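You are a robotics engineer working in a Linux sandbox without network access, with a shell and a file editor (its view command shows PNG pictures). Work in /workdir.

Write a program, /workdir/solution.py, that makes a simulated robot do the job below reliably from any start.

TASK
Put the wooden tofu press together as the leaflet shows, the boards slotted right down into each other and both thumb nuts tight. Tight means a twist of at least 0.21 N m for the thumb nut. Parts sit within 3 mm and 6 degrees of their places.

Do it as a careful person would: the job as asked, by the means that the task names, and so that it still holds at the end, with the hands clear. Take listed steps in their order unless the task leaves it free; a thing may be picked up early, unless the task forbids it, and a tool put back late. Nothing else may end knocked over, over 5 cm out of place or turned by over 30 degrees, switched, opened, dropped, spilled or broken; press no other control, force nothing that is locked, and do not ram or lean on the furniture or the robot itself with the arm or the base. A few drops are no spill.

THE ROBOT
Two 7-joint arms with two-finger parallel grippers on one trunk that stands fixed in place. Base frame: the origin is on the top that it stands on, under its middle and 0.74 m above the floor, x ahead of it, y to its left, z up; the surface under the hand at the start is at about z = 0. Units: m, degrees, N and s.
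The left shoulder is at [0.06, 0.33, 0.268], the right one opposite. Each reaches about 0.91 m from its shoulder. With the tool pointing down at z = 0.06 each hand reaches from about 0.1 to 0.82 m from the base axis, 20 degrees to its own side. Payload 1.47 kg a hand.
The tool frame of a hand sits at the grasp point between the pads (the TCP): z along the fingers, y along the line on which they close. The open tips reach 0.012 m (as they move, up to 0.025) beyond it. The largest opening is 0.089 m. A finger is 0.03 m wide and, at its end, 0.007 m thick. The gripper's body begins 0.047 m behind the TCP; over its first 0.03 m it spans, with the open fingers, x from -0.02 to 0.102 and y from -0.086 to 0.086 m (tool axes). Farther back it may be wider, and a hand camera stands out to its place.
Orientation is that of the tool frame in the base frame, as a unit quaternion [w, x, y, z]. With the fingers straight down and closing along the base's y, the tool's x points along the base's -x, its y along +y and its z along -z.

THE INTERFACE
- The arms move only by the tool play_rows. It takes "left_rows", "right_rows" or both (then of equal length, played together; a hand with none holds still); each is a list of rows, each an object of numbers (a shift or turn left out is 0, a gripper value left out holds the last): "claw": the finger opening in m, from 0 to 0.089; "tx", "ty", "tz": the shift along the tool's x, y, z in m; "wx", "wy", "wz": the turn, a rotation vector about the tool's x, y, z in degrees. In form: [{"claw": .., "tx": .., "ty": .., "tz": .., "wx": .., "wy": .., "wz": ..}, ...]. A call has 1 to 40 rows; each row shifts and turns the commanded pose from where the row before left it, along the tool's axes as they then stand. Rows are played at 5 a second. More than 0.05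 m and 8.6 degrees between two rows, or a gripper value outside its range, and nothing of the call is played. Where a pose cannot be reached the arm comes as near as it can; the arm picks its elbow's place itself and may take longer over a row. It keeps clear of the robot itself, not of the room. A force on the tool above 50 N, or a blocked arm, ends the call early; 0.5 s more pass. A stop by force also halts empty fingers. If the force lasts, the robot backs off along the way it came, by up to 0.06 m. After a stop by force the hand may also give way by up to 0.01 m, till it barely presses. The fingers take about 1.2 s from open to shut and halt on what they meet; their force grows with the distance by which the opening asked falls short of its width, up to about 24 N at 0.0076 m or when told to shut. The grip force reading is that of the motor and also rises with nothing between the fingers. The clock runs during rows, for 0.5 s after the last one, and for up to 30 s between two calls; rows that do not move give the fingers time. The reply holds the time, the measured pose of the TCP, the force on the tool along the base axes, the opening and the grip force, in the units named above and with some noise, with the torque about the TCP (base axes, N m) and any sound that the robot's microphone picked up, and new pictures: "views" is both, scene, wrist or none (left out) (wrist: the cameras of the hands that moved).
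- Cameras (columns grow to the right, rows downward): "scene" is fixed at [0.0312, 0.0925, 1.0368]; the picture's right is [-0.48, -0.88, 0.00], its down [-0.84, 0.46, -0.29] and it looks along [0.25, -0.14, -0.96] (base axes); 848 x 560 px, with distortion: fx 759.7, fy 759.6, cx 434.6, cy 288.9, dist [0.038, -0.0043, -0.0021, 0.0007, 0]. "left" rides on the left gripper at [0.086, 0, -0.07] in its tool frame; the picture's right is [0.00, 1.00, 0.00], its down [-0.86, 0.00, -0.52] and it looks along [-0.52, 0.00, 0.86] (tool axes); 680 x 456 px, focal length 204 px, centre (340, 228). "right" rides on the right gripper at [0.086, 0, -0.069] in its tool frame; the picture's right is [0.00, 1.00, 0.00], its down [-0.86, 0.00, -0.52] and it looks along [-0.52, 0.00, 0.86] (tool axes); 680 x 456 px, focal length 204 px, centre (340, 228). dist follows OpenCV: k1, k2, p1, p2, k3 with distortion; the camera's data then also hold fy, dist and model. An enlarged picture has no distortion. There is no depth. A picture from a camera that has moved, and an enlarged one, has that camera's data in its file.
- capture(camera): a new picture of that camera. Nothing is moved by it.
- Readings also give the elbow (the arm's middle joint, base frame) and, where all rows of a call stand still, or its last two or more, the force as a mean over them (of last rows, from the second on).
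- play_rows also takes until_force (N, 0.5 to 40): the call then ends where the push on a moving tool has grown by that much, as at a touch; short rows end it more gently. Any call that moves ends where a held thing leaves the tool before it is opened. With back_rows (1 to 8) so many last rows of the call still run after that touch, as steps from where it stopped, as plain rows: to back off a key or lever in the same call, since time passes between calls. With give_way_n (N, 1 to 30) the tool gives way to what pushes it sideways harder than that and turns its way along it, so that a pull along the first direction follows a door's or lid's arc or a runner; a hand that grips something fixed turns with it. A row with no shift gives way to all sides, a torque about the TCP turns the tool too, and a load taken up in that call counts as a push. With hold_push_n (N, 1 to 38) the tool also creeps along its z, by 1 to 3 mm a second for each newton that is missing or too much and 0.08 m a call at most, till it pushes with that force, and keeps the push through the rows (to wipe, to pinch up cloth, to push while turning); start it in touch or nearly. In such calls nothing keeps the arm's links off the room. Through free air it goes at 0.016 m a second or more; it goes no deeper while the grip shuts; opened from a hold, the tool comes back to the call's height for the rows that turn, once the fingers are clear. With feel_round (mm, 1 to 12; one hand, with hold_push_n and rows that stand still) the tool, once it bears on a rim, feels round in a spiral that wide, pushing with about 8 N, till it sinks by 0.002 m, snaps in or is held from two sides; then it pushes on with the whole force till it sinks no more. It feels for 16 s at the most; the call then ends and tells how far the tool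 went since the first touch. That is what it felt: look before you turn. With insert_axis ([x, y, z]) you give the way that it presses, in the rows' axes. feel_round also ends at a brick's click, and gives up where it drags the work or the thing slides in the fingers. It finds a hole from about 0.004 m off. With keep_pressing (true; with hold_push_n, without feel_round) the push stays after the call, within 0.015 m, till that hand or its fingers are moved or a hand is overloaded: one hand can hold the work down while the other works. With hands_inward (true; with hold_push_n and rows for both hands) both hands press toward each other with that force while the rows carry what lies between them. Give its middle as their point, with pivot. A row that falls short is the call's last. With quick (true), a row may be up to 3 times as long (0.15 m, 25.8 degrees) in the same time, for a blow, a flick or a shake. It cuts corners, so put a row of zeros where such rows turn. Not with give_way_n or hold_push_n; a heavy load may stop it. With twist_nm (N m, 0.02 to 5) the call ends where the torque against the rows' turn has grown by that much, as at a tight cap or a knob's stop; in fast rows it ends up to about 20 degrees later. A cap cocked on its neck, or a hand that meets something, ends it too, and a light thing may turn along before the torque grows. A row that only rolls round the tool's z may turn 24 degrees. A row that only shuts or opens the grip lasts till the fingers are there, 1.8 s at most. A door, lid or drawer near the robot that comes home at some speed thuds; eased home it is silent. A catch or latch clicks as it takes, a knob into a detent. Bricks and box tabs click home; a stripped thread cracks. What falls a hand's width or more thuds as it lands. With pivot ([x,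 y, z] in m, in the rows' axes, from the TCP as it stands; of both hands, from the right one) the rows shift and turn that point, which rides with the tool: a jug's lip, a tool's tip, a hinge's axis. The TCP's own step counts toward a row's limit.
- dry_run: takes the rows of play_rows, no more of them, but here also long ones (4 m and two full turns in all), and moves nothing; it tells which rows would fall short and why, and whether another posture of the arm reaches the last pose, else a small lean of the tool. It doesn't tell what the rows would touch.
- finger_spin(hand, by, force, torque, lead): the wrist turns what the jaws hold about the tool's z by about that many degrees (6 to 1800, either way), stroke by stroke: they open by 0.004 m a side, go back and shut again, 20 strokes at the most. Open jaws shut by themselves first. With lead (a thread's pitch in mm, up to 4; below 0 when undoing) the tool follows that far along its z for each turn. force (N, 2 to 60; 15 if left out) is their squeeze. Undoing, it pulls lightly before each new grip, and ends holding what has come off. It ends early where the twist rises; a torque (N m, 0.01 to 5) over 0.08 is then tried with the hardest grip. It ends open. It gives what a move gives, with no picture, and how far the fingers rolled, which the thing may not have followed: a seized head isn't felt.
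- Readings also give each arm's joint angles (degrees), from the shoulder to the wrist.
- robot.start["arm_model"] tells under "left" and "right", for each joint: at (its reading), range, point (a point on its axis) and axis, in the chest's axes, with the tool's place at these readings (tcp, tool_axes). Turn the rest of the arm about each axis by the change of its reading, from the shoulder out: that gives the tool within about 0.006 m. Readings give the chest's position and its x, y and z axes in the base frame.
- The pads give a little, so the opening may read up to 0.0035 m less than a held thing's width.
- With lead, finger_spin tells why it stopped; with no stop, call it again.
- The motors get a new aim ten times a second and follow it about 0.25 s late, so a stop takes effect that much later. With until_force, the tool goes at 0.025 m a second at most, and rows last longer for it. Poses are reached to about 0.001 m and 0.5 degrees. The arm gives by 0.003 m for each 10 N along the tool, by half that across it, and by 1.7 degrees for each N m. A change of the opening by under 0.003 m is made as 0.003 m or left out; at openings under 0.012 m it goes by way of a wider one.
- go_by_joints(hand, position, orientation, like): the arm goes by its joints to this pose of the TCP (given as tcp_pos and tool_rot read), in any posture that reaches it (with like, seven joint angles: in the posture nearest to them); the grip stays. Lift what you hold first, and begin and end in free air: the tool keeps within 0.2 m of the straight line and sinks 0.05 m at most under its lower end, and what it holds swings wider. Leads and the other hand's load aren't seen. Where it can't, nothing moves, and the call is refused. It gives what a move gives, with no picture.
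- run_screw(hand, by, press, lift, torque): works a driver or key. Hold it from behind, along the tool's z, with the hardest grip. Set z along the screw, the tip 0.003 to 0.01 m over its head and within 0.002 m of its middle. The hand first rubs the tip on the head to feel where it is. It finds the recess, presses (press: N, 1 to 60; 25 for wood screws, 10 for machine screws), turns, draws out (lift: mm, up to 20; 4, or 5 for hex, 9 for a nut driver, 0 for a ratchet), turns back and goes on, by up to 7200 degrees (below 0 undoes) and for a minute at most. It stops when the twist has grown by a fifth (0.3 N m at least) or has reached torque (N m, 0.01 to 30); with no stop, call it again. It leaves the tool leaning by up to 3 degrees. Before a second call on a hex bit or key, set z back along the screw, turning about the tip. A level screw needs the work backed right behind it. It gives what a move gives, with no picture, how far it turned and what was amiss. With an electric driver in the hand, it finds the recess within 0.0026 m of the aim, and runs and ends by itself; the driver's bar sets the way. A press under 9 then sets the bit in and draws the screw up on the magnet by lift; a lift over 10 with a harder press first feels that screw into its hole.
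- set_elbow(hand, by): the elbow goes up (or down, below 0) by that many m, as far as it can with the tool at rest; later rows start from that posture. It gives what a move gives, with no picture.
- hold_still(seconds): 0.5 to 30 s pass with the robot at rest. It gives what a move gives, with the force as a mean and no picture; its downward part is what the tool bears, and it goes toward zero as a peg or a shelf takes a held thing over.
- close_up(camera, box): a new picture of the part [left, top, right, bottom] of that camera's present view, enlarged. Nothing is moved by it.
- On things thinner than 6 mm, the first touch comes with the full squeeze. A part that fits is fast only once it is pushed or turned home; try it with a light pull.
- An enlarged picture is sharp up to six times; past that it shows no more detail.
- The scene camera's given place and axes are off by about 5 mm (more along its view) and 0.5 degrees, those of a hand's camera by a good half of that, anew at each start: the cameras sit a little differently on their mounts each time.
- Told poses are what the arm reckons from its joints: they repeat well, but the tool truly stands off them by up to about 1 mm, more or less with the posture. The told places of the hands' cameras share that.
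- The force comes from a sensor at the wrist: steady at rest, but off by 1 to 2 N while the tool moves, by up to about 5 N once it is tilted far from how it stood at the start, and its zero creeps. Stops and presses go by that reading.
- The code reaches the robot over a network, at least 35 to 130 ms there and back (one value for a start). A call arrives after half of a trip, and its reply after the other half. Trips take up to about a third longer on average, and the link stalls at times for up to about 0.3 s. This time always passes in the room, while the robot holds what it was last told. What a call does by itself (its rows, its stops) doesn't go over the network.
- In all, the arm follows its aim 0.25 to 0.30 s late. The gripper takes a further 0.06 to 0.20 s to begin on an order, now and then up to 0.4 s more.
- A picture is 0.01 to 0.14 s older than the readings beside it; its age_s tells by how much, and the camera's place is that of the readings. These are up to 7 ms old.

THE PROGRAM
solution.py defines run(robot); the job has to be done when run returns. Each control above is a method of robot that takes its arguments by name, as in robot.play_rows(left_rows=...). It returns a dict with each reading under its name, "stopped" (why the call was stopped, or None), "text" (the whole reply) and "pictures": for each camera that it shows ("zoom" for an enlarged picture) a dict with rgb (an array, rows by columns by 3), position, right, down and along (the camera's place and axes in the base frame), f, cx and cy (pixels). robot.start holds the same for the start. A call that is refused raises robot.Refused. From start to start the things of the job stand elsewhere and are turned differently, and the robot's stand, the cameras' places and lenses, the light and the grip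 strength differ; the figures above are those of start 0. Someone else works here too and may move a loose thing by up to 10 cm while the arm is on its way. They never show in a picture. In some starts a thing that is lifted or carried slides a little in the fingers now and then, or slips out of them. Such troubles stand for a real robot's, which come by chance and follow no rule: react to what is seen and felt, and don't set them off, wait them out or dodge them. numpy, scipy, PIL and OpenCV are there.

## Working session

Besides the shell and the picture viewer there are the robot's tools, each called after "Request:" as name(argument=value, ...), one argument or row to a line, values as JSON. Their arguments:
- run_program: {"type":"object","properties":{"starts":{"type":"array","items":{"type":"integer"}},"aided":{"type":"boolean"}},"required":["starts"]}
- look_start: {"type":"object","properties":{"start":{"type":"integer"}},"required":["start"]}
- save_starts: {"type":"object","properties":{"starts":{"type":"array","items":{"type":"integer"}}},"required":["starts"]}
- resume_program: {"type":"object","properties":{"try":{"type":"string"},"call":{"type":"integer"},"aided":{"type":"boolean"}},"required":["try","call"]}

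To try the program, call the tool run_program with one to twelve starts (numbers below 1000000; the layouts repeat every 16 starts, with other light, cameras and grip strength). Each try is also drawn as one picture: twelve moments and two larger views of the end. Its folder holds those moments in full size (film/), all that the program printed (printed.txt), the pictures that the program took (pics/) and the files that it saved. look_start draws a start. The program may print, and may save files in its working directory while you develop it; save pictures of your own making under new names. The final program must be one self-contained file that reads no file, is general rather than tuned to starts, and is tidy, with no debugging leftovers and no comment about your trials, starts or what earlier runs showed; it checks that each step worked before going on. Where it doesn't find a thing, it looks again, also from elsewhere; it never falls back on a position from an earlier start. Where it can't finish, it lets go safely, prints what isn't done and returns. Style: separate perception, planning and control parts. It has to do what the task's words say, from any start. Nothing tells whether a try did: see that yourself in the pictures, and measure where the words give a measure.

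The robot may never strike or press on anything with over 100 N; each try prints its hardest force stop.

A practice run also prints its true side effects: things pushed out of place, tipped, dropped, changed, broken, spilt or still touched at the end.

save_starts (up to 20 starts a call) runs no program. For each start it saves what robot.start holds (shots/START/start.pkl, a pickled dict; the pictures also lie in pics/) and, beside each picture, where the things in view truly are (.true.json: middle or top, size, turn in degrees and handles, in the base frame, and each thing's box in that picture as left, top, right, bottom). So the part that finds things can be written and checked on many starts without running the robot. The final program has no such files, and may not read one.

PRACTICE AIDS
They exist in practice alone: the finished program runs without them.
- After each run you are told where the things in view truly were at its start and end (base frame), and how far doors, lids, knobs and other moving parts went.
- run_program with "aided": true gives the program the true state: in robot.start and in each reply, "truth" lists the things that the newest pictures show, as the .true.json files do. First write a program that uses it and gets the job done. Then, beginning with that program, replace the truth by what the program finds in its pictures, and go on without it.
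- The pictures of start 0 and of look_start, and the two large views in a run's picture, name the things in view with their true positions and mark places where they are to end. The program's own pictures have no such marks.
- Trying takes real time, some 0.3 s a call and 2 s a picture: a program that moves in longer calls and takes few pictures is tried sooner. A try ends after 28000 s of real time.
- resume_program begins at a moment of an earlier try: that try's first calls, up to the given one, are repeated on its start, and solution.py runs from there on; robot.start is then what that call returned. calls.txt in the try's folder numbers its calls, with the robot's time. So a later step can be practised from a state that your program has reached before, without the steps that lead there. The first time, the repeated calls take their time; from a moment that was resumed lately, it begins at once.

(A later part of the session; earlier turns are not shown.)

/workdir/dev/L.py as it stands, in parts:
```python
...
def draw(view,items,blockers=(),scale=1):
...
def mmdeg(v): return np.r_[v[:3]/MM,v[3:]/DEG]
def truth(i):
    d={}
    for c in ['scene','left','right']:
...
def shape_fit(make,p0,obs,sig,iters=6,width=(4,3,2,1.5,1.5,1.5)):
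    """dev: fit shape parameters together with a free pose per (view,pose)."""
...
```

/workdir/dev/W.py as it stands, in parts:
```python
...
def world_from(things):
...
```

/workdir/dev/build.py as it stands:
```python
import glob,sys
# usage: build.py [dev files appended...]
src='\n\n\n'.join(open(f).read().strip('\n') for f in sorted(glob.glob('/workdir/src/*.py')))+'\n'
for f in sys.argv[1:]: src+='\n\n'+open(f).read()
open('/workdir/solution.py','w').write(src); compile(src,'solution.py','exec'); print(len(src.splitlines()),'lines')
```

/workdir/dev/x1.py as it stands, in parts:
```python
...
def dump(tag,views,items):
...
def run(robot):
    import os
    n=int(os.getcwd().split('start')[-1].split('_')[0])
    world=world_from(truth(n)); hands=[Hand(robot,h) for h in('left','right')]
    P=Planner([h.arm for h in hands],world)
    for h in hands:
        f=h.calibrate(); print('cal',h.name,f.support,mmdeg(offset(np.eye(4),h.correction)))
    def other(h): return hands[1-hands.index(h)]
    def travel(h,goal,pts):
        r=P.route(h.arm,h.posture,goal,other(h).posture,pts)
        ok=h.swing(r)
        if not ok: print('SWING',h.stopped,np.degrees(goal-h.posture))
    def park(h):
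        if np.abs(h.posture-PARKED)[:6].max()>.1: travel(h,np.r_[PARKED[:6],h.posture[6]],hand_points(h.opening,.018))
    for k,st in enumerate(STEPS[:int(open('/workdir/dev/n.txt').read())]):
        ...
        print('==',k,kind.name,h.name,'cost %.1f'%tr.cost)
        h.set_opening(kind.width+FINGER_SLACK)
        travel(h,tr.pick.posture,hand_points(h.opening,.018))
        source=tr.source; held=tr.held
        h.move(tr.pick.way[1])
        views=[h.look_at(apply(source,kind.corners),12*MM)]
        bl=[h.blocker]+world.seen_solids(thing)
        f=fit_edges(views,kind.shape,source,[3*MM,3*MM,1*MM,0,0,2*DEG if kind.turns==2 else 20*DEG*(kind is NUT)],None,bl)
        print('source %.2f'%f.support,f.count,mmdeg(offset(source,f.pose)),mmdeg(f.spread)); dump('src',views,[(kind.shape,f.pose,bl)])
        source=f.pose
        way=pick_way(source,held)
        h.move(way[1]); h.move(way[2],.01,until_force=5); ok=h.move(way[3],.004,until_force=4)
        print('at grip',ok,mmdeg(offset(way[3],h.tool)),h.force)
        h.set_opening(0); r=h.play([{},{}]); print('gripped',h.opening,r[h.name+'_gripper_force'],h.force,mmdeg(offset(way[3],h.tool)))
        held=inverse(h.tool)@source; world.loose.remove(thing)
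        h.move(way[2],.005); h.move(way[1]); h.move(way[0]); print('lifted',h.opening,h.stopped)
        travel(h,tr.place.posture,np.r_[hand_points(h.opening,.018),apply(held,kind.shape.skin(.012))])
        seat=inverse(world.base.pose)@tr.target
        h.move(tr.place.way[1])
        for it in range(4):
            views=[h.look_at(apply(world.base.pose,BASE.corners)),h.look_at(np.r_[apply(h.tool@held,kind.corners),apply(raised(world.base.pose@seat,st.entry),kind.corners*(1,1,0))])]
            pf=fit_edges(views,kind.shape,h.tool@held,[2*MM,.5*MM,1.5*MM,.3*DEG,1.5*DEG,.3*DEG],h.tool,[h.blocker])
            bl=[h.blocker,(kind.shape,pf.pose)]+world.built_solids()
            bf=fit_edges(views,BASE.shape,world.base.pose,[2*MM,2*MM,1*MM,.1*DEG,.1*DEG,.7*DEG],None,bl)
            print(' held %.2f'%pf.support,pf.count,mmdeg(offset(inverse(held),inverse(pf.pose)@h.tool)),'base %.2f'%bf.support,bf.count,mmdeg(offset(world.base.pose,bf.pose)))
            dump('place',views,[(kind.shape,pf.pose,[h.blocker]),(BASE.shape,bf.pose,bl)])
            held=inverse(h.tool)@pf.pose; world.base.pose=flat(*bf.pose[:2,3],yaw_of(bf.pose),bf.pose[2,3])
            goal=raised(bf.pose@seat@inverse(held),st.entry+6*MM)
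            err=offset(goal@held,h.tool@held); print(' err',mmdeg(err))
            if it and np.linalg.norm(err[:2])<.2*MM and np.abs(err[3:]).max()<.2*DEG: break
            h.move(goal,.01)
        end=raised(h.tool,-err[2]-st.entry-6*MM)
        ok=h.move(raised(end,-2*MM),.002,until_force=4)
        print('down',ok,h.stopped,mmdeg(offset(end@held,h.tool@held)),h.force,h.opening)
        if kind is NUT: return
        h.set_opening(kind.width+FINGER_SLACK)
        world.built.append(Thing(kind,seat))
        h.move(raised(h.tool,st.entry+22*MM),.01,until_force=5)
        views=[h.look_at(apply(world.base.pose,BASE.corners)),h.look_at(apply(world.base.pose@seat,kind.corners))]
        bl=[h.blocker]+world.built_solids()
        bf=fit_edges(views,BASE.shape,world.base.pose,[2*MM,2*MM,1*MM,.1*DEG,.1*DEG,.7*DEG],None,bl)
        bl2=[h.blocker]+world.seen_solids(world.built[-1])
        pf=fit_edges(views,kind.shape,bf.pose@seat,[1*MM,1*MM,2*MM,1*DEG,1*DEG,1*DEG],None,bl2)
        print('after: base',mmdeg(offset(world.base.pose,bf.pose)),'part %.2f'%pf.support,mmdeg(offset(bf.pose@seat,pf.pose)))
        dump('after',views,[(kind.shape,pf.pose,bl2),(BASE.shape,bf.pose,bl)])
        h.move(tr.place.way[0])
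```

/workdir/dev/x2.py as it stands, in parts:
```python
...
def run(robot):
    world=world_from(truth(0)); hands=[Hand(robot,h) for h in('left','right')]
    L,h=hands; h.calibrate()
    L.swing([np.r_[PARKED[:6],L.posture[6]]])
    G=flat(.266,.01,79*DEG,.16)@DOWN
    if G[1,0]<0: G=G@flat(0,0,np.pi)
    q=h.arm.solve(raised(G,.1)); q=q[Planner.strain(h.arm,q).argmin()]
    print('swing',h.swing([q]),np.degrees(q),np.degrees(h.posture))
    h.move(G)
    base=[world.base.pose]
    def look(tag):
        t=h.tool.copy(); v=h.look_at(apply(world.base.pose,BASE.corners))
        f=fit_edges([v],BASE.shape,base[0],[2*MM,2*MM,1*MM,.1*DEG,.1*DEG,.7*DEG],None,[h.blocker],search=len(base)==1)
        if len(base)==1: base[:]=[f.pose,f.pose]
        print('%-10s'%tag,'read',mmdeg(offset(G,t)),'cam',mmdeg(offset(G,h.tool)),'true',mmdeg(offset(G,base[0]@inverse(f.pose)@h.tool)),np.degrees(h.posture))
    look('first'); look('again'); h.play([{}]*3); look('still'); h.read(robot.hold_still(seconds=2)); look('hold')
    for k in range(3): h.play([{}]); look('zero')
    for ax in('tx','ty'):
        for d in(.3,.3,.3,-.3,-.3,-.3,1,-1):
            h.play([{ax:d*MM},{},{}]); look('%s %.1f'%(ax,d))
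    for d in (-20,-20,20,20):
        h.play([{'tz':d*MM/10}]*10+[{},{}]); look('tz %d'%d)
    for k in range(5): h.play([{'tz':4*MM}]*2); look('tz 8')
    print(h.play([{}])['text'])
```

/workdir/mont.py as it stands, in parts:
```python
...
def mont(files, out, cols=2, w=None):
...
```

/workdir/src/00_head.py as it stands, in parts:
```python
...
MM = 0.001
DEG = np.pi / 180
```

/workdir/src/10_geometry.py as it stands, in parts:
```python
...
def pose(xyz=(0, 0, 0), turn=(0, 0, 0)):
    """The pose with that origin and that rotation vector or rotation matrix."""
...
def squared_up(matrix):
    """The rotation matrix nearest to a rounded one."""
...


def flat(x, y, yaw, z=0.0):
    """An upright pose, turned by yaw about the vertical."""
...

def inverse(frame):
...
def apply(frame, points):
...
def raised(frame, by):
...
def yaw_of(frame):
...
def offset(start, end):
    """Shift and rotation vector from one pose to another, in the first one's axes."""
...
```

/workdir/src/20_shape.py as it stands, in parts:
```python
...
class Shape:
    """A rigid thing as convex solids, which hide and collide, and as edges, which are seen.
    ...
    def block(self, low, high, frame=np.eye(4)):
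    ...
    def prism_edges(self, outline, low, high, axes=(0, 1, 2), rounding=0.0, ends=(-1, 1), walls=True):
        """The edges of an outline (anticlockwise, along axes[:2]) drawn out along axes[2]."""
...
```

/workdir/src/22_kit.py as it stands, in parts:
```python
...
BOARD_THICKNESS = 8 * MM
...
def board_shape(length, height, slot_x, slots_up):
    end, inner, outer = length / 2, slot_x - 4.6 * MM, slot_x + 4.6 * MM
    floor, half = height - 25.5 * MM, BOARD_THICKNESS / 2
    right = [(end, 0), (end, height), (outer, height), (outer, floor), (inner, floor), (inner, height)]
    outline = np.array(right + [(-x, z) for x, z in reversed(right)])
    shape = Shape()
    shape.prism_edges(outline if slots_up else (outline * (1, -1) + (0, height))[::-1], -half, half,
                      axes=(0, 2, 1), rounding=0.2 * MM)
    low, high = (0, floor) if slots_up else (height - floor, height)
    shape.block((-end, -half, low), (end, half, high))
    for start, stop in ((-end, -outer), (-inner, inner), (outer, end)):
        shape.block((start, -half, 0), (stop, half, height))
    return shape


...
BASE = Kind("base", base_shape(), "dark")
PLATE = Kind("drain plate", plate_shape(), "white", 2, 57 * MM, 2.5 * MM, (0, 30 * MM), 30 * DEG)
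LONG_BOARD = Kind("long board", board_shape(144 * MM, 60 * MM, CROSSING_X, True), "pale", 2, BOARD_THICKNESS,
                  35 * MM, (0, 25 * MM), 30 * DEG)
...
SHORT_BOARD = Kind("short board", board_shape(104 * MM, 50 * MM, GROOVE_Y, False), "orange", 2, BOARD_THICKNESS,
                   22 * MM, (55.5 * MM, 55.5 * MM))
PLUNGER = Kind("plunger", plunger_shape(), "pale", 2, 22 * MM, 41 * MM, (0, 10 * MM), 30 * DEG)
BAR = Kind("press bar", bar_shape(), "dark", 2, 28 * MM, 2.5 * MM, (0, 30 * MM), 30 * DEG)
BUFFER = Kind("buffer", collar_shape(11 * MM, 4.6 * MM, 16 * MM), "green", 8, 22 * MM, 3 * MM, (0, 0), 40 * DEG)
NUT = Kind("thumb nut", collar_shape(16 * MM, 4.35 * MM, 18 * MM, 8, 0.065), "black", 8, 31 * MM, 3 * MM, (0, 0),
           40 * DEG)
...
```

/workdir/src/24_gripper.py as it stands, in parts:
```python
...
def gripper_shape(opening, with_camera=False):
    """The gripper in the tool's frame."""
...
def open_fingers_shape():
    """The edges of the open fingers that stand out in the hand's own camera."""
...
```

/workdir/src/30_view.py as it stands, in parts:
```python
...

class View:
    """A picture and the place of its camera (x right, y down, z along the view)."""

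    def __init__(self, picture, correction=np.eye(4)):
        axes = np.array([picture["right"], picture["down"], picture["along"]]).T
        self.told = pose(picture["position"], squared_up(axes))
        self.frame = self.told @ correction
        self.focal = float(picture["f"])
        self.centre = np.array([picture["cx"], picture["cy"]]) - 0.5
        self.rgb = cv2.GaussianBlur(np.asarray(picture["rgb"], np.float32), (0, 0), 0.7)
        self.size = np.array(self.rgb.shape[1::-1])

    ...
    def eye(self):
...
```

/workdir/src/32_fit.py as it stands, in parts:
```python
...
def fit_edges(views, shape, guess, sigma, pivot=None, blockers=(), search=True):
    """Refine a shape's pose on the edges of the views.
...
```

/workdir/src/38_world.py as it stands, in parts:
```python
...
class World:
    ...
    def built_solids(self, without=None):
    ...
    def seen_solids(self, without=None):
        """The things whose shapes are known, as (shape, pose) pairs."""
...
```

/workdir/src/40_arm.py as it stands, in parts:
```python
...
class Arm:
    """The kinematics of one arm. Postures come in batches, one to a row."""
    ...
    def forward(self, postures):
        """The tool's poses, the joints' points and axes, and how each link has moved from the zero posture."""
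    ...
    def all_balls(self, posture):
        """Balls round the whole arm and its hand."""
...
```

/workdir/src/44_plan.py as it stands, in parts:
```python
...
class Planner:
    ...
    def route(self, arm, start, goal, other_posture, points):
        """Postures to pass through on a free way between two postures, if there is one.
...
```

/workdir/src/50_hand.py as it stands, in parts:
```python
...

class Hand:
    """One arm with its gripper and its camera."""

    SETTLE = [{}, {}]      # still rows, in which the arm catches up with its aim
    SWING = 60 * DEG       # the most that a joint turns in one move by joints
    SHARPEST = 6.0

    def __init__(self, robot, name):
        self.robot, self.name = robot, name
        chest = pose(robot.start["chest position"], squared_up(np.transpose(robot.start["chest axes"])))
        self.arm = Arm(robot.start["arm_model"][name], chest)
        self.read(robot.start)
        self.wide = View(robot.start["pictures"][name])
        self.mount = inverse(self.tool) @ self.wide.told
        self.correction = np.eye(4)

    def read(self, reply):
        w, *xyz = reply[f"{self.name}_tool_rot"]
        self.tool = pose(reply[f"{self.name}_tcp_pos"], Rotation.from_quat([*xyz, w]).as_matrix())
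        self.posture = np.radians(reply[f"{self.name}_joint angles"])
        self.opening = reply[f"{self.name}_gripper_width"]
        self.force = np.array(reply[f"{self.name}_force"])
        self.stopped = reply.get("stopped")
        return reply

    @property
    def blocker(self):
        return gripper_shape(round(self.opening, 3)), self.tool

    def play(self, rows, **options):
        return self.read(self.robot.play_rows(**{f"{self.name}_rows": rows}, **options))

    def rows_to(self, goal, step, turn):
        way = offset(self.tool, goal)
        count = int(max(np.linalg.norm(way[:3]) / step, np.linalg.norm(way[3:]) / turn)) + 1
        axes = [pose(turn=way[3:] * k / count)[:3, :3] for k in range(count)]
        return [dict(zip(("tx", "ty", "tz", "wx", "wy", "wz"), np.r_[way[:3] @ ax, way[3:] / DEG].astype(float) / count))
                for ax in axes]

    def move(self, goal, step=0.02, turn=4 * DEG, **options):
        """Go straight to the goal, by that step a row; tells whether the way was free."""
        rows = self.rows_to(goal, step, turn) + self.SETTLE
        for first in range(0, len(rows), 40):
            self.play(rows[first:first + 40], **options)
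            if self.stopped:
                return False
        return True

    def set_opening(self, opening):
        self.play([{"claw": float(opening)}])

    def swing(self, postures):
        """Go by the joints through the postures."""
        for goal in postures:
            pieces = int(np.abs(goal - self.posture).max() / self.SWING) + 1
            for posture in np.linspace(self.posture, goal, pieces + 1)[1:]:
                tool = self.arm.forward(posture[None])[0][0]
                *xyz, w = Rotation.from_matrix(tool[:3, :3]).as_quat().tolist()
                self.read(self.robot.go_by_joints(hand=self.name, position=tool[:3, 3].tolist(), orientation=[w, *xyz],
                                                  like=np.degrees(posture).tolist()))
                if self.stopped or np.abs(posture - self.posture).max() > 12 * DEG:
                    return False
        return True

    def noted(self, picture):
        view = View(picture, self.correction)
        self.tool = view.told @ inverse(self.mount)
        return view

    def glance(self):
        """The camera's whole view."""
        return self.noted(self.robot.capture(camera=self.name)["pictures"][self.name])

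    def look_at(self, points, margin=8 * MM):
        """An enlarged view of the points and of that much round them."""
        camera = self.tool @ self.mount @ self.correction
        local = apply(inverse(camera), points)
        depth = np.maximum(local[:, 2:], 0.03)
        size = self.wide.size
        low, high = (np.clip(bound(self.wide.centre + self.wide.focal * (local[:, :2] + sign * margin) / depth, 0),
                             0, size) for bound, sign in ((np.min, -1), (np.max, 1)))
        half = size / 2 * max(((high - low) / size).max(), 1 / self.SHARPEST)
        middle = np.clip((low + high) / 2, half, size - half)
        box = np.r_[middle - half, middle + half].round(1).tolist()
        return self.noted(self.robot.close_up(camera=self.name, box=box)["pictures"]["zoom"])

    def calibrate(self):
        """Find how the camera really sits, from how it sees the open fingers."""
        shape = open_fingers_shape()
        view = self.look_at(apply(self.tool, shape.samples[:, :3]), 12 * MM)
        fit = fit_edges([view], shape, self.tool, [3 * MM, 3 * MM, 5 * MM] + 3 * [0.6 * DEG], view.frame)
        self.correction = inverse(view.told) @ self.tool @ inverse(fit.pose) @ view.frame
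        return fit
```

View /workdir/pics/a.png

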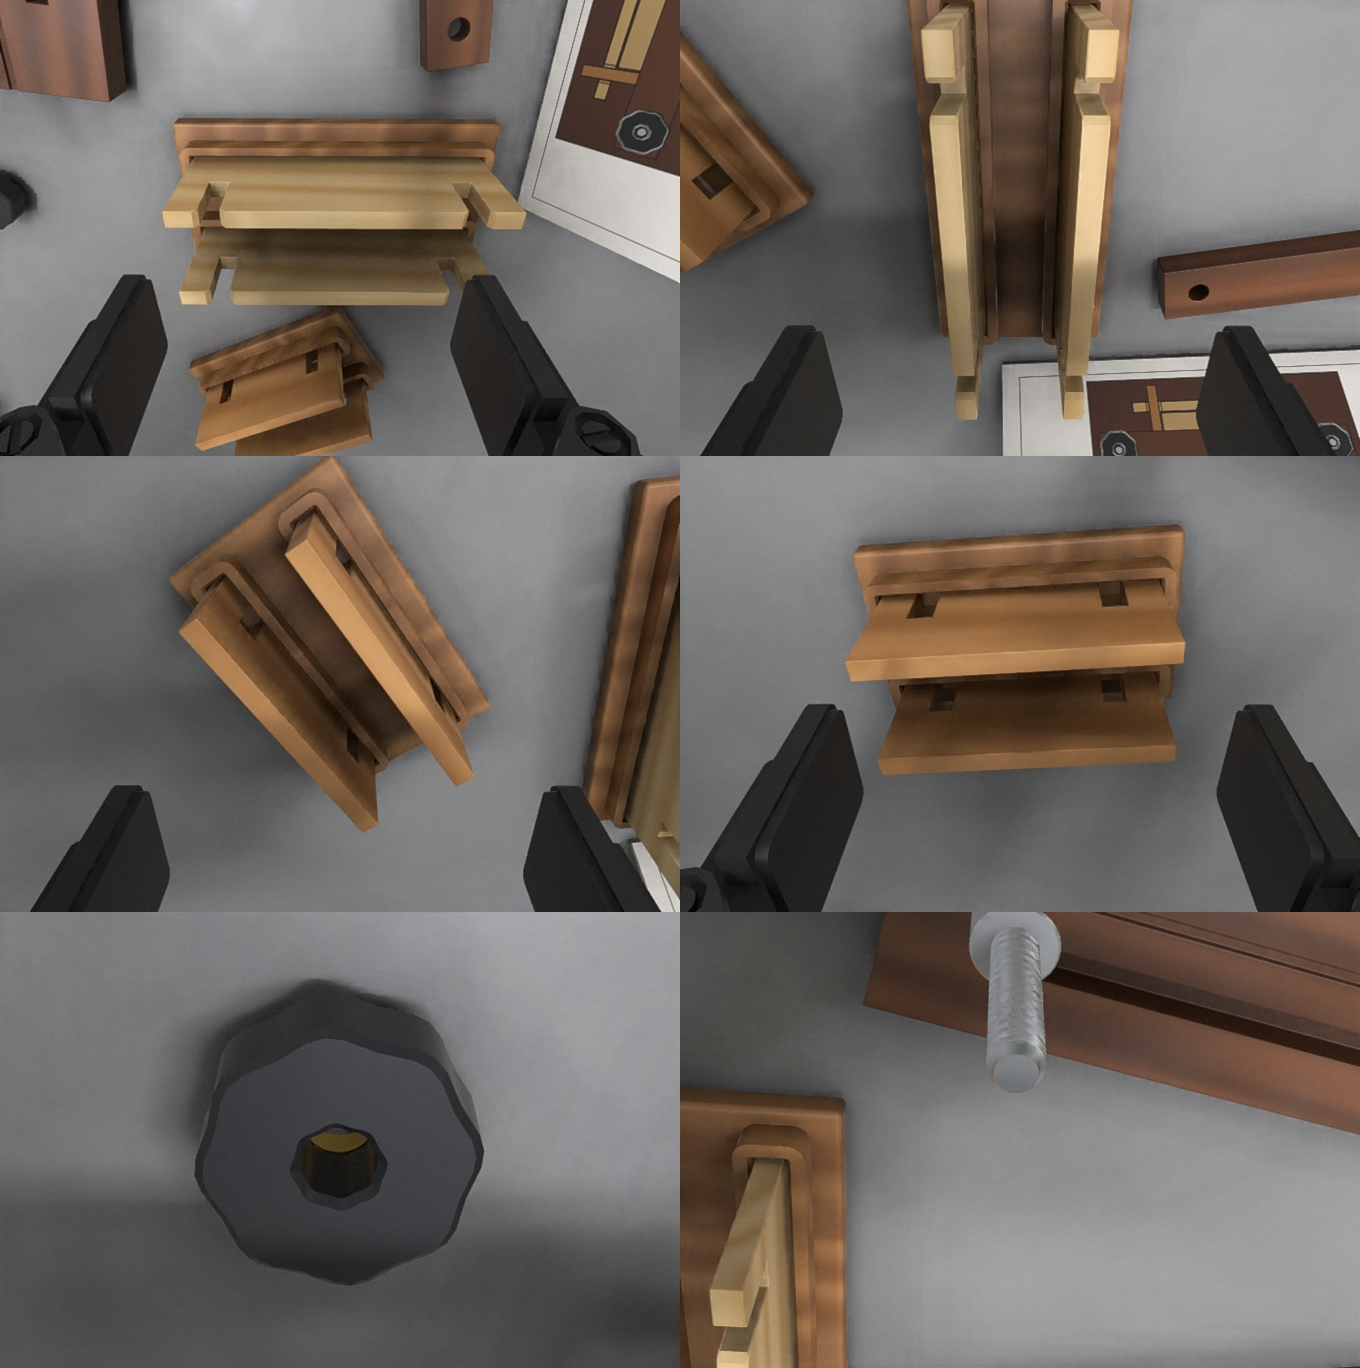

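```bash
cd /workdir; cat > dev/t.py <<'EOF'
exec(open('dev/L.py').read()); exec(open('dev/W.py').read())
C={'left':pose(np.array([-0.79,1.02,-5.08])*MM,np.array([0.06,0.14,0.27])*DEG),'right':pose(np.array([1.12,1.76,-9.26])*MM,np.array([0.03,-0.08,-0.12])*DEG)}
w=world_from(truth(0))
def mk(p,up=True):
    length,height,slot_x,hw,depth,cx,cz,half=p
    end, inner, outer = length / 2, slot_x - hw, slot_x + hw
    floor= height - depth
    right = [(end, 0), (end, height), (outer+cx, height),(outer,height-cz), (outer, floor), (inner, floor), (inner,height-cz),(inner-cx, height)]
    outline = np.array(right + [(-x, z) for x, z in reversed(right)])
    shape = Shape(1.0*MM)
    shape.prism_edges(outline if up else (outline * (1, -1) + (0, height))[::-1], -half, half, axes=(0, 2, 1), rounding=0.2 * MM)
    low, high = (0, floor) if up else (height - floor, height)
    shape.block((-end, -half, low), (end, half, high))
    for start, stop in ((-end, -outer-cx), (-inner+cx, inner-cx), (outer+cx, end)):
        shape.block((start, -half, 0), (stop, half, height))
    return shape
obs=[]
p0=np.array([144,60,54,4.6,25.5,1.2,1.8,4])*MM
for r,idx in(('004_start0',(7,8)),('005_start0',(8,9))):
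    S=pickle.load(open(f'runs/{r}/shots.pkl','rb'))
    for i in idx:
        v=View(S[i],C[S[i]['hand']])
        for t in w.loose:
            if t.kind is LONG_BOARD:
                bl=w.seen_solids(t)
                f=fit_edges([v],mk(p0),t.pose,[2*MM,2*MM,1*MM,.1*DEG,.1*DEG,1*DEG],None,bl); print(r,i,f.support,mmdeg(offset(t.pose,f.pose)))
                obs.append((v,f.pose,bl))
p,s,P=shape_fit(mk,p0,obs,[1*MM,1*MM,.3*MM,.1*DEG,.1*DEG,1*DEG]); print(p*1e3,s*1e3); print([x[2,3] for x in P])
ims=[draw(obs[k][0],[(mk(p),P[j],obs[j][2]) for j in (k,k+1)],scale=3) for k in (4,6)]
mont([ims[0][400:1000,400:1700],ims[1][0:600,400:1700]],'pics/a.png',1)
EOF
python3 dev/t.py
```

```text
004_start0 7 0.9085072231139647 [-0.112  0.156  0.051 -0.016 -0.001 -0.007]
004_start0 7 0.9229508196721311 [-0.155  0.094  0.144  0.003  0.002 -0.054]
004_start0 8 0.905144694533762 [ 0.104  0.304 -0.076 -0.012  0.002 -0.066]
004_start0 8 0.9277504105090312 [ 0.05   0.3    0.179  0.008 -0.005 -0.097]
005_start0 8 0.889763779527559 [-0.585  0.579  0.221  0.013 -0.014 -0.006]
005_start0 8 0.8177570093457944 [-0.609  0.541  0.167  0.008 -0.006  0.015]
005_start0 9 0.8765625 [-0.415 -0.164 -0.064 -0.005  0.005 -0.089]
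005_start0 9 0.8732394366197183 [-0.506 -0.157  0.012  0.015 -0.009 -0.092]
[143.972  60.13   54.119   4.439  25.352   1.824   2.292   3.993] [0.516 0.527 0.195 0.024 0.129 0.04  0.081 0.016]
[np.float64(0.010009436430952872), np.float64(0.010103637571275529), np.float64(0.009951213285289265), np.float64(0.010126427739697796), np.float64(0.010133795870803245), np.float64(0.010028965856802581), np.float64(0.010088493362528655), np.float64(0.010192823081394036)]
```

View /workdir/pics/a.png

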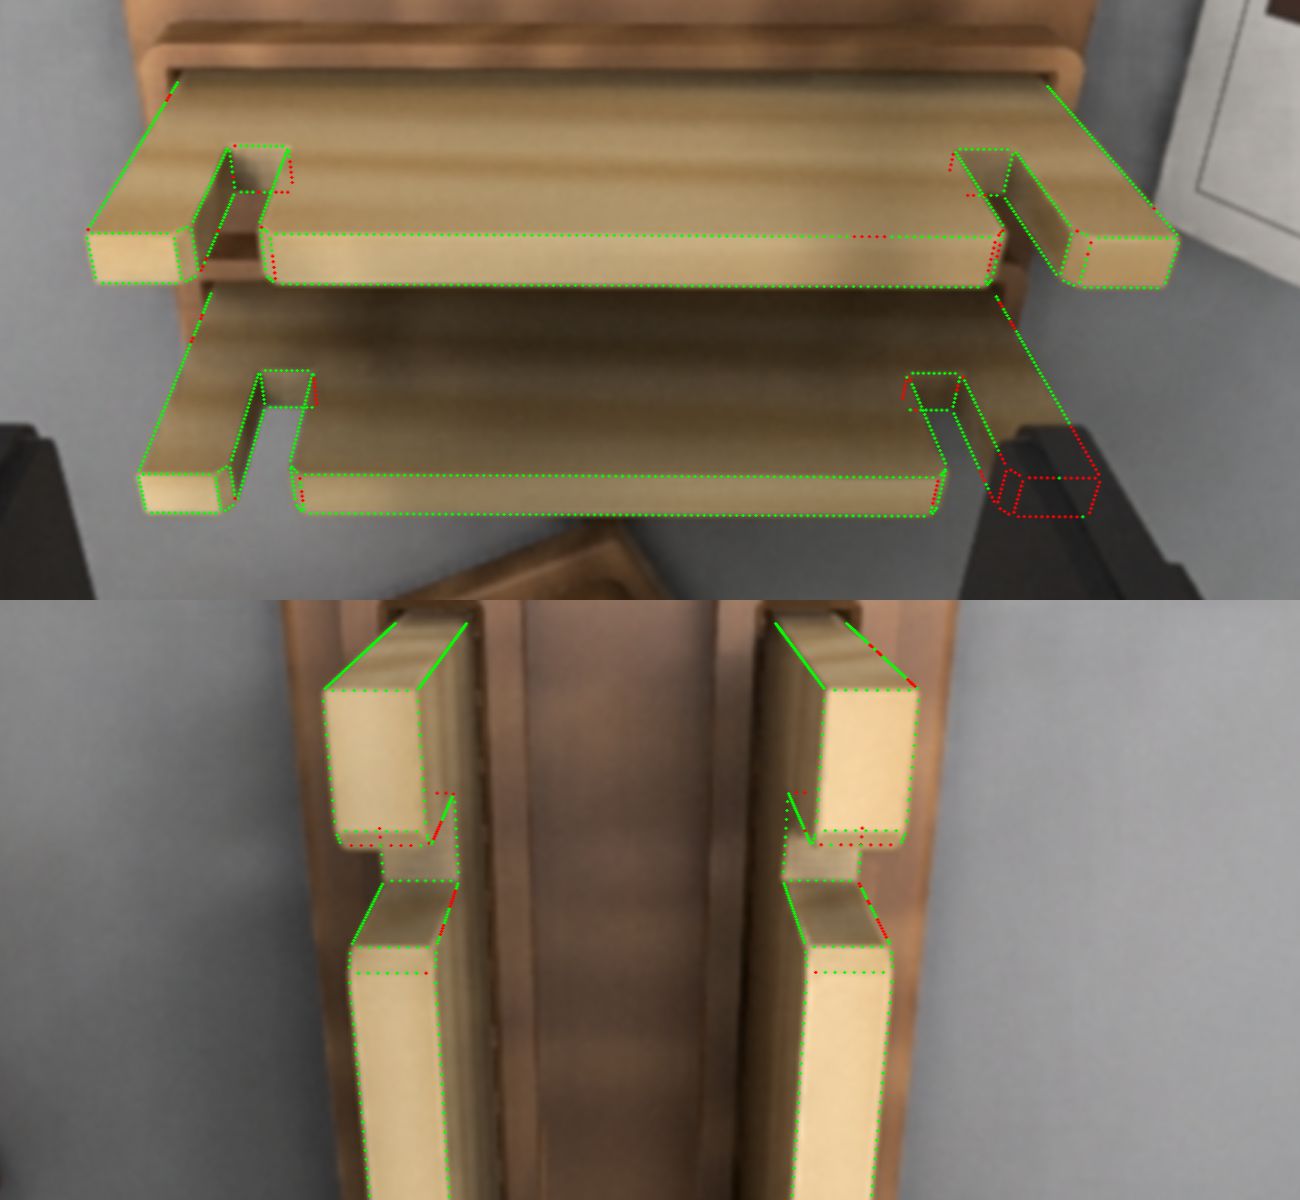

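```bash
cd /workdir; python3 - <<'EOF'
p='src/22_kit.py'; s=open(p).read()
s=s.replace("""    end, inner, outer = length / 2, slot_x - 4.6 * MM, slot_x + 4.6 * MM
    floor, half = height - 25.5 * MM, BOARD_THICKNESS / 2
    right = [(end, 0), (end, height), (outer, height), (outer, floor), (inner, floor), (inner, height)]
""","""    end, inner, outer = length / 2, slot_x - 4.4 * MM, slot_x + 4.4 * MM
    floor, half, flare = height - 25.3 * MM, BOARD_THICKNESS / 2, 2 * MM
    right = [(end, 0), (end, height), (outer + flare, height), (outer, height - flare), (outer, floor),
             (inner, floor), (inner, height - flare), (inner - flare, height)]
""")
s=s.replace("""((-end, -outer), (-inner, inner), (outer, end)):""","""((-end, -outer - MM), (MM - inner, inner - MM), (outer + MM, end)):""")
open(p,'w').write(s)

p='src/30_view.py'; s=open(p).read()
a=s.index('    def __init__'); b=s.index('        self.focal')
s=s[:a]+'''    def __init__(self, picture, frame):
        self.frame = frame
'''+s[b:]
s=s.replace('''class View:''','''def told_frame(picture):
    axes = np.array([picture["right"], picture["down"], picture["along"]]).T
    return pose(picture["position"], squared_up(axes))


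class View:''')
open(p,'w').write(s)

p='src/50_hand.py'; s=open(p).read()
a=s.index('class Hand:')
s=s[:a]+'''class Hand:
    """One arm with its gripper and its camera."""

    SWING = 60 * DEG       # the most that a joint turns in one move by joints
    SHARPEST = 6.0         # the most useful enlargement

    def __init__(self, robot, name):
        self.robot, self.name = robot, name
        chest = pose(robot.start["chest position"], squared_up(np.transpose(robot.start["chest axes"])))
        self.arm = Arm(robot.start["arm_model"][name], chest)
        self.read(robot.start)
        picture = robot.start["pictures"][name]
        self.mount = self.told_mount = inverse(self.tool) @ told_frame(picture)
        self.wide = View(picture, self.camera)

    def read(self, reply):
        w, *xyz = reply[f"{self.name}_tool_rot"]
        self.tool = pose(reply[f"{self.name}_tcp_pos"], Rotation.from_quat([*xyz, w]).as_matrix())
        self.posture = np.radians(reply[f"{self.name}_joint angles"])
        self.opening = reply[f"{self.name}_gripper_width"]
        self.force = np.array(reply[f"{self.name}_force"])
        self.stopped = reply.get("stopped")
        return reply

    @property
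    def camera(self):
        return self.tool @ self.mount

    @property
    def blocker(self):
        return gripper_shape(round(self.opening, 3)), self.tool

    def play(self, rows, **options):
        return self.read(self.robot.play_rows(**{f"{self.name}_rows": rows}, **options))

    @staticmethod
    def rows_between(start, end, step):
        way = offset(start, end)
        count = int(max(np.linalg.norm(way[:3]) / step, np.linalg.norm(way[3:]) / (4 * DEG))) + 1
        shares = [np.r_[way[:3] @ pose(turn=way[3:] * k / count)[:3, :3], way[3:] / DEG] / count for k in range(count)]
        return [dict(zip(("tx", "ty", "tz", "wx", "wy", "wz"), share.tolist())) for share in shares]

    def play_all(self, rows, **options):
        """Play the rows and a still one; tells whether nothing stopped them."""
        rows = rows + [{}]
        for first in range(0, len(rows), 40):
            self.play(rows[first:first + 40], **options)
            if self.stopped:
                return False
        return True

    def move(self, *goals, step=0.02, **options):
        """Go straight from goal to goal, by that step a row."""
        legs = zip((self.tool, *goals), goals)
        return self.play_all([row for leg in legs for row in self.rows_between(*leg, step)], **options)

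    def ease_to(self, goal, **options):
        """Come down on the goal from just above, so that the arm's play lies along the vertical."""
        above = raised(goal, 4 * MM)
        rows = self.rows_between(self.tool, above, 0.012) + [{}] + self.rows_between(above, goal, 2.1 * MM)
        return self.play_all(rows, **options)

    def set_opening(self, opening):
        self.play([{"claw": float(opening)}])

    def swing(self, postures):
        """Go by the joints through the postures; tells whether the arm kept to them."""
        for goal in postures:
            pieces = int(np.abs(goal - self.posture).max() / self.SWING) + 1
            for posture in np.linspace(self.posture, goal, pieces + 1)[1:]:
                tool = self.arm.forward(posture[None])[0][0]
                *xyz, w = Rotation.from_matrix(tool[:3, :3]).as_quat().tolist()
                self.read(self.robot.go_by_joints(hand=self.name, position=tool[:3, 3].tolist(), orientation=[w, *xyz],
                                                  like=np.degrees(posture).tolist()))
                if self.stopped or self.arm.apart(posture, self.posture) > 0.035:
                    return False
        return True

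    def viewed(self, picture):
        """The picture as a view; its axes also tell the tool's turn more finely than the readings do."""
        self.tool = pose(self.tool[:3, 3], (told_frame(picture) @ inverse(self.told_mount))[:3, :3])
        return View(picture, self.camera)

    def glance(self):
        """The camera's whole view."""
        return self.viewed(self.robot.capture(camera=self.name)["pictures"][self.name])

    def look_at(self, points, margin=8 * MM):
        """An enlarged view of the points and of that much round them."""
        local = apply(inverse(self.camera), points)
        depth = np.maximum(local[:, 2:], 0.03)
        size = self.wide.size
        low, high = (np.clip(bound(self.wide.centre + self.wide.focal * (local[:, :2] + sign * margin) / depth, 0),
                             0, size) for bound, sign in ((np.min, -1), (np.max, 1)))
        half = size / 2 * max(((high - low) / size).max(), 1 / self.SHARPEST)
        middle = np.clip((low + high) / 2, half, size - half)
        box = np.r_[middle - half, middle + half].round(1).tolist()
        return self.viewed(self.robot.close_up(camera=self.name, box=box)["pictures"]["zoom"])

    def calibrate(self):
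        """Find how the camera really sits, from how it sees the open fingers."""
        shape = open_fingers_shape()
        view = self.look_at(apply(self.tool, shape.samples[:, :3]), 12 * MM)
        fit = fit_edges([view], shape, self.tool, [3 * MM, 3 * MM, 5 * MM] + 3 * [0.6 * DEG], view.frame)
        self.mount = inverse(fit.pose) @ view.frame
        return fit
'''
open(p,'w').write(s)

p='src/40_arm.py'; s=open(p).read()
s=s.rstrip('\n')+'''

    def apart(self, first, second):
        """How far any part of the arm is from itself in two postures."""
        return np.linalg.norm(self.all_balls(first) - self.all_balls(second), axis=1).max()
'''
open(p,'w').write(s)

p='dev/L.py'; s=open(p).read()
s+='''
def oldview(p,C=np.eye(4)): return View(p,told_frame(p)@C)
'''
open(p,'w').write(s)

p='dev/x1.py'; s=open(p).read()
s=s.replace("mmdeg(offset(np.eye(4),h.correction))","mmdeg(offset(h.told_mount,h.mount))")
s=s.replace("""        r=P.route(h.arm,h.posture,goal,other(h).posture,pts)
        ok=h.swing(r)
        if not ok: print('SWING',h.stopped,np.degrees(goal-h.posture))
""","""        for k in range(3):
            r=P.route(h.arm,h.posture,goal,other(h).posture,pts)
            ok=h.swing(r)
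            if ok: break
            print('SWING',h.stopped,np.degrees(h.posture),np.degrees(goal))
""")
s=s.replace("h.move(way[1]); h.move(way[2],.01,until_force=5); ok=h.move(way[3],.004,until_force=4)","h.move(way[1]); h.move(way[2],step=.01,until_force=5); ok=h.move(way[3],step=.004,until_force=4)")
s=s.replace("h.move(way[2],.005); h.move(way[1]); h.move(way[0])","h.move(way[2],step=.005); h.move(way[1],way[0])")
a=s.index("        for it in range(4):"); b=s.index("        if kind is NUT: return")
s=s[:a]+'''        gates={PLATE:[9],LONG_BOARD:[22,10],SHORT_BOARD:[50,25],PLUNGER:[38],BAR:[40],BUFFER:[26],NUT:[10]}[kind]
        for gi,gate in enumerate(gates):
          for it in range(4):
            views=[h.look_at(apply(world.base.pose,BASE.corners)),h.look_at(np.r_[apply(h.tool@held,kind.corners),apply(raised(world.base.pose@seat,st.entry),kind.corners*(1,1,0))])]
            pf=fit_edges(views,kind.shape,h.tool@held,[2*MM,.5*MM,1.5*MM,.3*DEG,1.5*DEG,.3*DEG],h.tool,[h.blocker]+world.seen_solids())
            bl=[h.blocker,(kind.shape,pf.pose)]+world.built_solids()
            bf=fit_edges(views,BASE.shape,world.base.pose,[2*MM,2*MM,1*MM,.1*DEG,.1*DEG,.7*DEG],None,bl)
            print(' held %.2f'%pf.support,pf.count,mmdeg(offset(inverse(held),inverse(pf.pose)@h.tool)),'base %.2f'%bf.support,bf.count,mmdeg(offset(world.base.pose,bf.pose)))
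            if it==0: dump('place%d'%k,views,[(kind.shape,pf.pose,[h.blocker]+world.seen_solids()),(BASE.shape,bf.pose,bl)])
            held=inverse(h.tool)@pf.pose; world.base.pose=flat(*bf.pose[:2,3],yaw_of(bf.pose),bf.pose[2,3])
            if kind.turns>2: seat=flat(*seat[:2,3],yaw_of(inverse(bf.pose)@pf.pose),seat[2,3])
            goal=raised(bf.pose@seat@inverse(held),gate*MM+4*MM)
            err=offset(goal@held,h.tool@held); print(' err',mmdeg(err))
            if np.linalg.norm(err[:2])<.2*MM and np.abs(err[3:]).max()<.25*DEG and abs(err[2])<2*MM: break
            h.ease_to(goal)
          end=raised(goal,-gate*MM-4*MM)
          left=(h.tool@held)[2,3]-(end@held)[2,3]
          if gi+1<len(gates): ok=h.move(raised(h.tool,-left+gates[gi+1]*MM+4*MM),step=.002,until_force=4)
          else: ok=h.move(raised(h.tool,-left-2*MM),step=.0015,until_force=4)
          print('down',ok,(h.stopped or '')[:20],mmdeg(offset(end@held,h.tool@held)),h.force,h.opening)
'''+s[b:]
s=s.replace("h.move(raised(h.tool,st.entry+22*MM),.01,until_force=5)","h.move(raised(h.tool,st.entry+22*MM),step=.01,until_force=5)")
s=s.replace("dump('after',","dump('after%d'%k,").replace("dump('src',","dump('src%d'%k,")
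open(p,'w').write(s)
EOF
echo 10 > dev/n.txt; python3 dev/build.py dev/x1.py
```

```text
1255 lines
```

Request:
run_program(
  starts=[0],
  aided=true,
)

```text
start 0: the program ran to its end; ended at 489 s after 383 calls; force stops 0; side effects: tp nut0 is still touched; picture: runs/015_start0/film.png
truly, at the start (base frame, m): tofu press base middle [0.266, 0.01, 0.067], turned 79.0 degrees; drain plate middle [0.169, 0.215, 0.006], turned -87.0 degrees; long side board middle [0.403, -0.149, 0.04], turned 176.0 degrees; short end board middle [0.352, -0.304, 0.035], turned -156.0 degrees; long side board middle [0.4, -0.191, 0.04], turned 176.0 degrees; short end board middle [0.369, -0.342, 0.035], turned -156.0 degrees; wooden plunger middle [0.423, 0.221, 0.029], turned -93.0 degrees; press bar middle [0.451, -0.002, 0.007], turned 95.0 degrees; rubber buffer middle [0.342, 0.241, 0.008], turned 53.0 degrees; rubber buffer middle [0.212, 0.302, 0.008], turned 35.0 degrees; thumb nut middle [0.212, -0.161, 0.009], turned 72.0 degrees; thumb nut middle [0.147, -0.216, 0.009], turned 69.0 degrees; iron pot prong middle [0.345, 0.425, 0.044], turned -180.0 degrees; iron pot prong middle [0.345, 0.465, 0.044], turned -180.0 degrees; leaflet middle [0.606, 0.021, 0.133], turned -91.0 degrees; long board rack middle [0.402, -0.17, 0.01], turned -94.0 degrees
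truly, at the end (base frame, m): tofu press base middle [0.265, 0.01, 0.067], turned 79.0 degrees; drain plate middle [0.153, 0.137, 0.006], turned -88.0 degrees; long side board middle [0.232, 0.017, 0.043], turned -101.0 degrees; short end board middle [0.255, -0.043, 0.048], turned 169.0 degrees; long side board middle [0.299, 0.003, 0.043], turned -101.0 degrees; short end board middle [0.276, 0.063, 0.048], turned -11.0 degrees; wooden plunger middle [0.265, 0.009, 0.061], turned 79.0 degrees; press bar middle [0.265, 0.01, 0.102], turned 78.0 degrees; rubber buffer middle [0.248, -0.076, 0.117], turned 33.0 degrees; rubber buffer middle [0.283, 0.096, 0.117], turned 130.0 degrees; thumb nut middle [0.248, -0.076, 0.141], turned 79.0 degrees; thumb nut middle [0.147, -0.216, 0.009], turned 69.0 degrees; long board rack middle [0.402, -0.17, 0.01], turned -94.0 degrees; short board rack middle [0.361, -0.323, 0.01], turned -66.0 degrees; leaflet middle [0.606, 0.021, 0.133], turned -91.0 degrees
.03]
 err [-0.36  0.14  1.02  0.18  0.26 -0.  ]
 held 0.63 153 [-0.05 -0.02  0.01 -0.01  0.15  0.  ] base 0.97 221 [ 0.11 -0.24 -0.    0.04 -0.01 -0.02]
 err [-0.38  0.   -0.56 -0.45 -0.23 -0.  ]
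down False stopped in row 23 (l [ 0.03  0.11 -0.06  0.13  0.27  0.03] [0.1 0.2 0.2] 0.0211
after: base [ 0.11  0.2  -0.1   0.   -0.01 -0.05] part 0.88 [-0.06 -0.6   0.22  0.1   0.27  0.01]
== 8 buffer right cost 0.4
source 0.90 191 [ 0.04 -0.51  0.74  0.    0.   -0.  ] [0.21 0.04 0.41 0.   0.   0.  ]
at grip True [-0.04 -0.5  -0.29  0.21 -0.25  0.1 ] [-0.1  0.5  0.5]
gripped 0.0192 23.7 [-0.1  0.6  0.6] [-0.04 -0.5  -0.29  0.21 -0.25  0.1 ]
lifted 0.0192 None
 held 0.59 144 [ 0.57  0.27  0.12 -0.01 -0.39  0.  ] base 0.89 264 [ 0.1   0.2   0.18  0.06  0.01 -0.1 ]
 err [-0.05  0.04 17.4  -0.16  0.68  0.  ]
 held 0.64 157 [ 0.04 -0.09 -0.04  0.02 -0.05  0.  ] base 0.95 211 [-0.05  0.12 -0.01  0.04  0.   -0.05]
 err [ 0.02 -0.24 -0.03  0.18  0.11 -0.  ]
 held 0.65 158 [-0.02 -0.02  0.01 -0.    0.01  0.  ] base 0.92 206 [-0.13 -0.05  0.05  0.04  0.01 -0.02]
 err [-0.49  0.03 -0.06  0.01 -0.34  0.  ]
 held 0.65 158 [ 0.1   0.06 -0.08  0.01 -0.12 -0.  ] base 0.95 214 [-0.06  0.04 -0.03  0.04  0.01  0.01]
 err [ 0.79  0.71  0.39  0.2   0.24 -0.  ]
down False stopped in row 8 (ri [-0.35  0.3  22.39 -0.31 -0.06 -0.02] [ 0.6 -0.5 -0.1] 0.0192
after: base [-0.13  0.08  0.04  0.03  0.    0.15] part 0.87 [-0.27  0.54  0.4  -0.16  0.13 -0.  ]
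SWING None [ 34.6  -0.6  -3.5  80.6   0.1  95.2 -15.6] [ 80.   -5.  -80.   45.    0.  130.  -15.3]
== 9 thumb nut left cost 0.2
source 0.66 163 [-0.1   0.4  -0.5   0.    0.    0.43] [0.18 0.04 0.34 0.   0.   0.68]
at grip True [-0.55 -0.15 -0.29  0.16 -0.02  0.  ] [ 0.3  0.6 -0.1]
gripped 0.0318 24.2 [0.2 0.6 0. ] [-0.55 -0.15 -0.29  0.16 -0.02  0.  ]
lifted 0.0318 None
 held 0.79 330 [ 0.15  0.28  0.37  0.11 -0.14 -0.05] base 0.90 213 [-0.02 -0.21 -0.18  0.   -0.01  0.1 ]
 err [-0.76  0.58 17.47  0.38 -0.02  0.  ]
 held 0.81 336 [-0.06  0.02  0.06  0.11 -0.04 -0.04] base 0.99 185 [ 0.24 -0.1   0.16  0.   -0.01 -0.01]
 err [-0.46  0.51  0.58  0.02  0.2  -0.  ]
 held 0.82 340 [ 0.    0.01 -0.01  0.06  0.02 -0.04] base 0.98 183 [-0.06  0.1  -0.12  0.   -0.01 -0.02]
 err [-0.07 -0.56 -0.1   0.09  0.16 -0.  ]
 held 0.84 348 [-0.    0.01  0.01  0.04  0.01 -0.01] base 0.99 184 [-0.   -0.02 -0.09 -0.   -0.01  0.01]
 err [ 0.06 -0.1  -0.1  -0.02 -0.32 -0.  ]
down False stopped in row 8 (le [-0.29  0.17  7.    0.14  0.34 -0.06] [0.4 0.8 0.4] 0.0318
```

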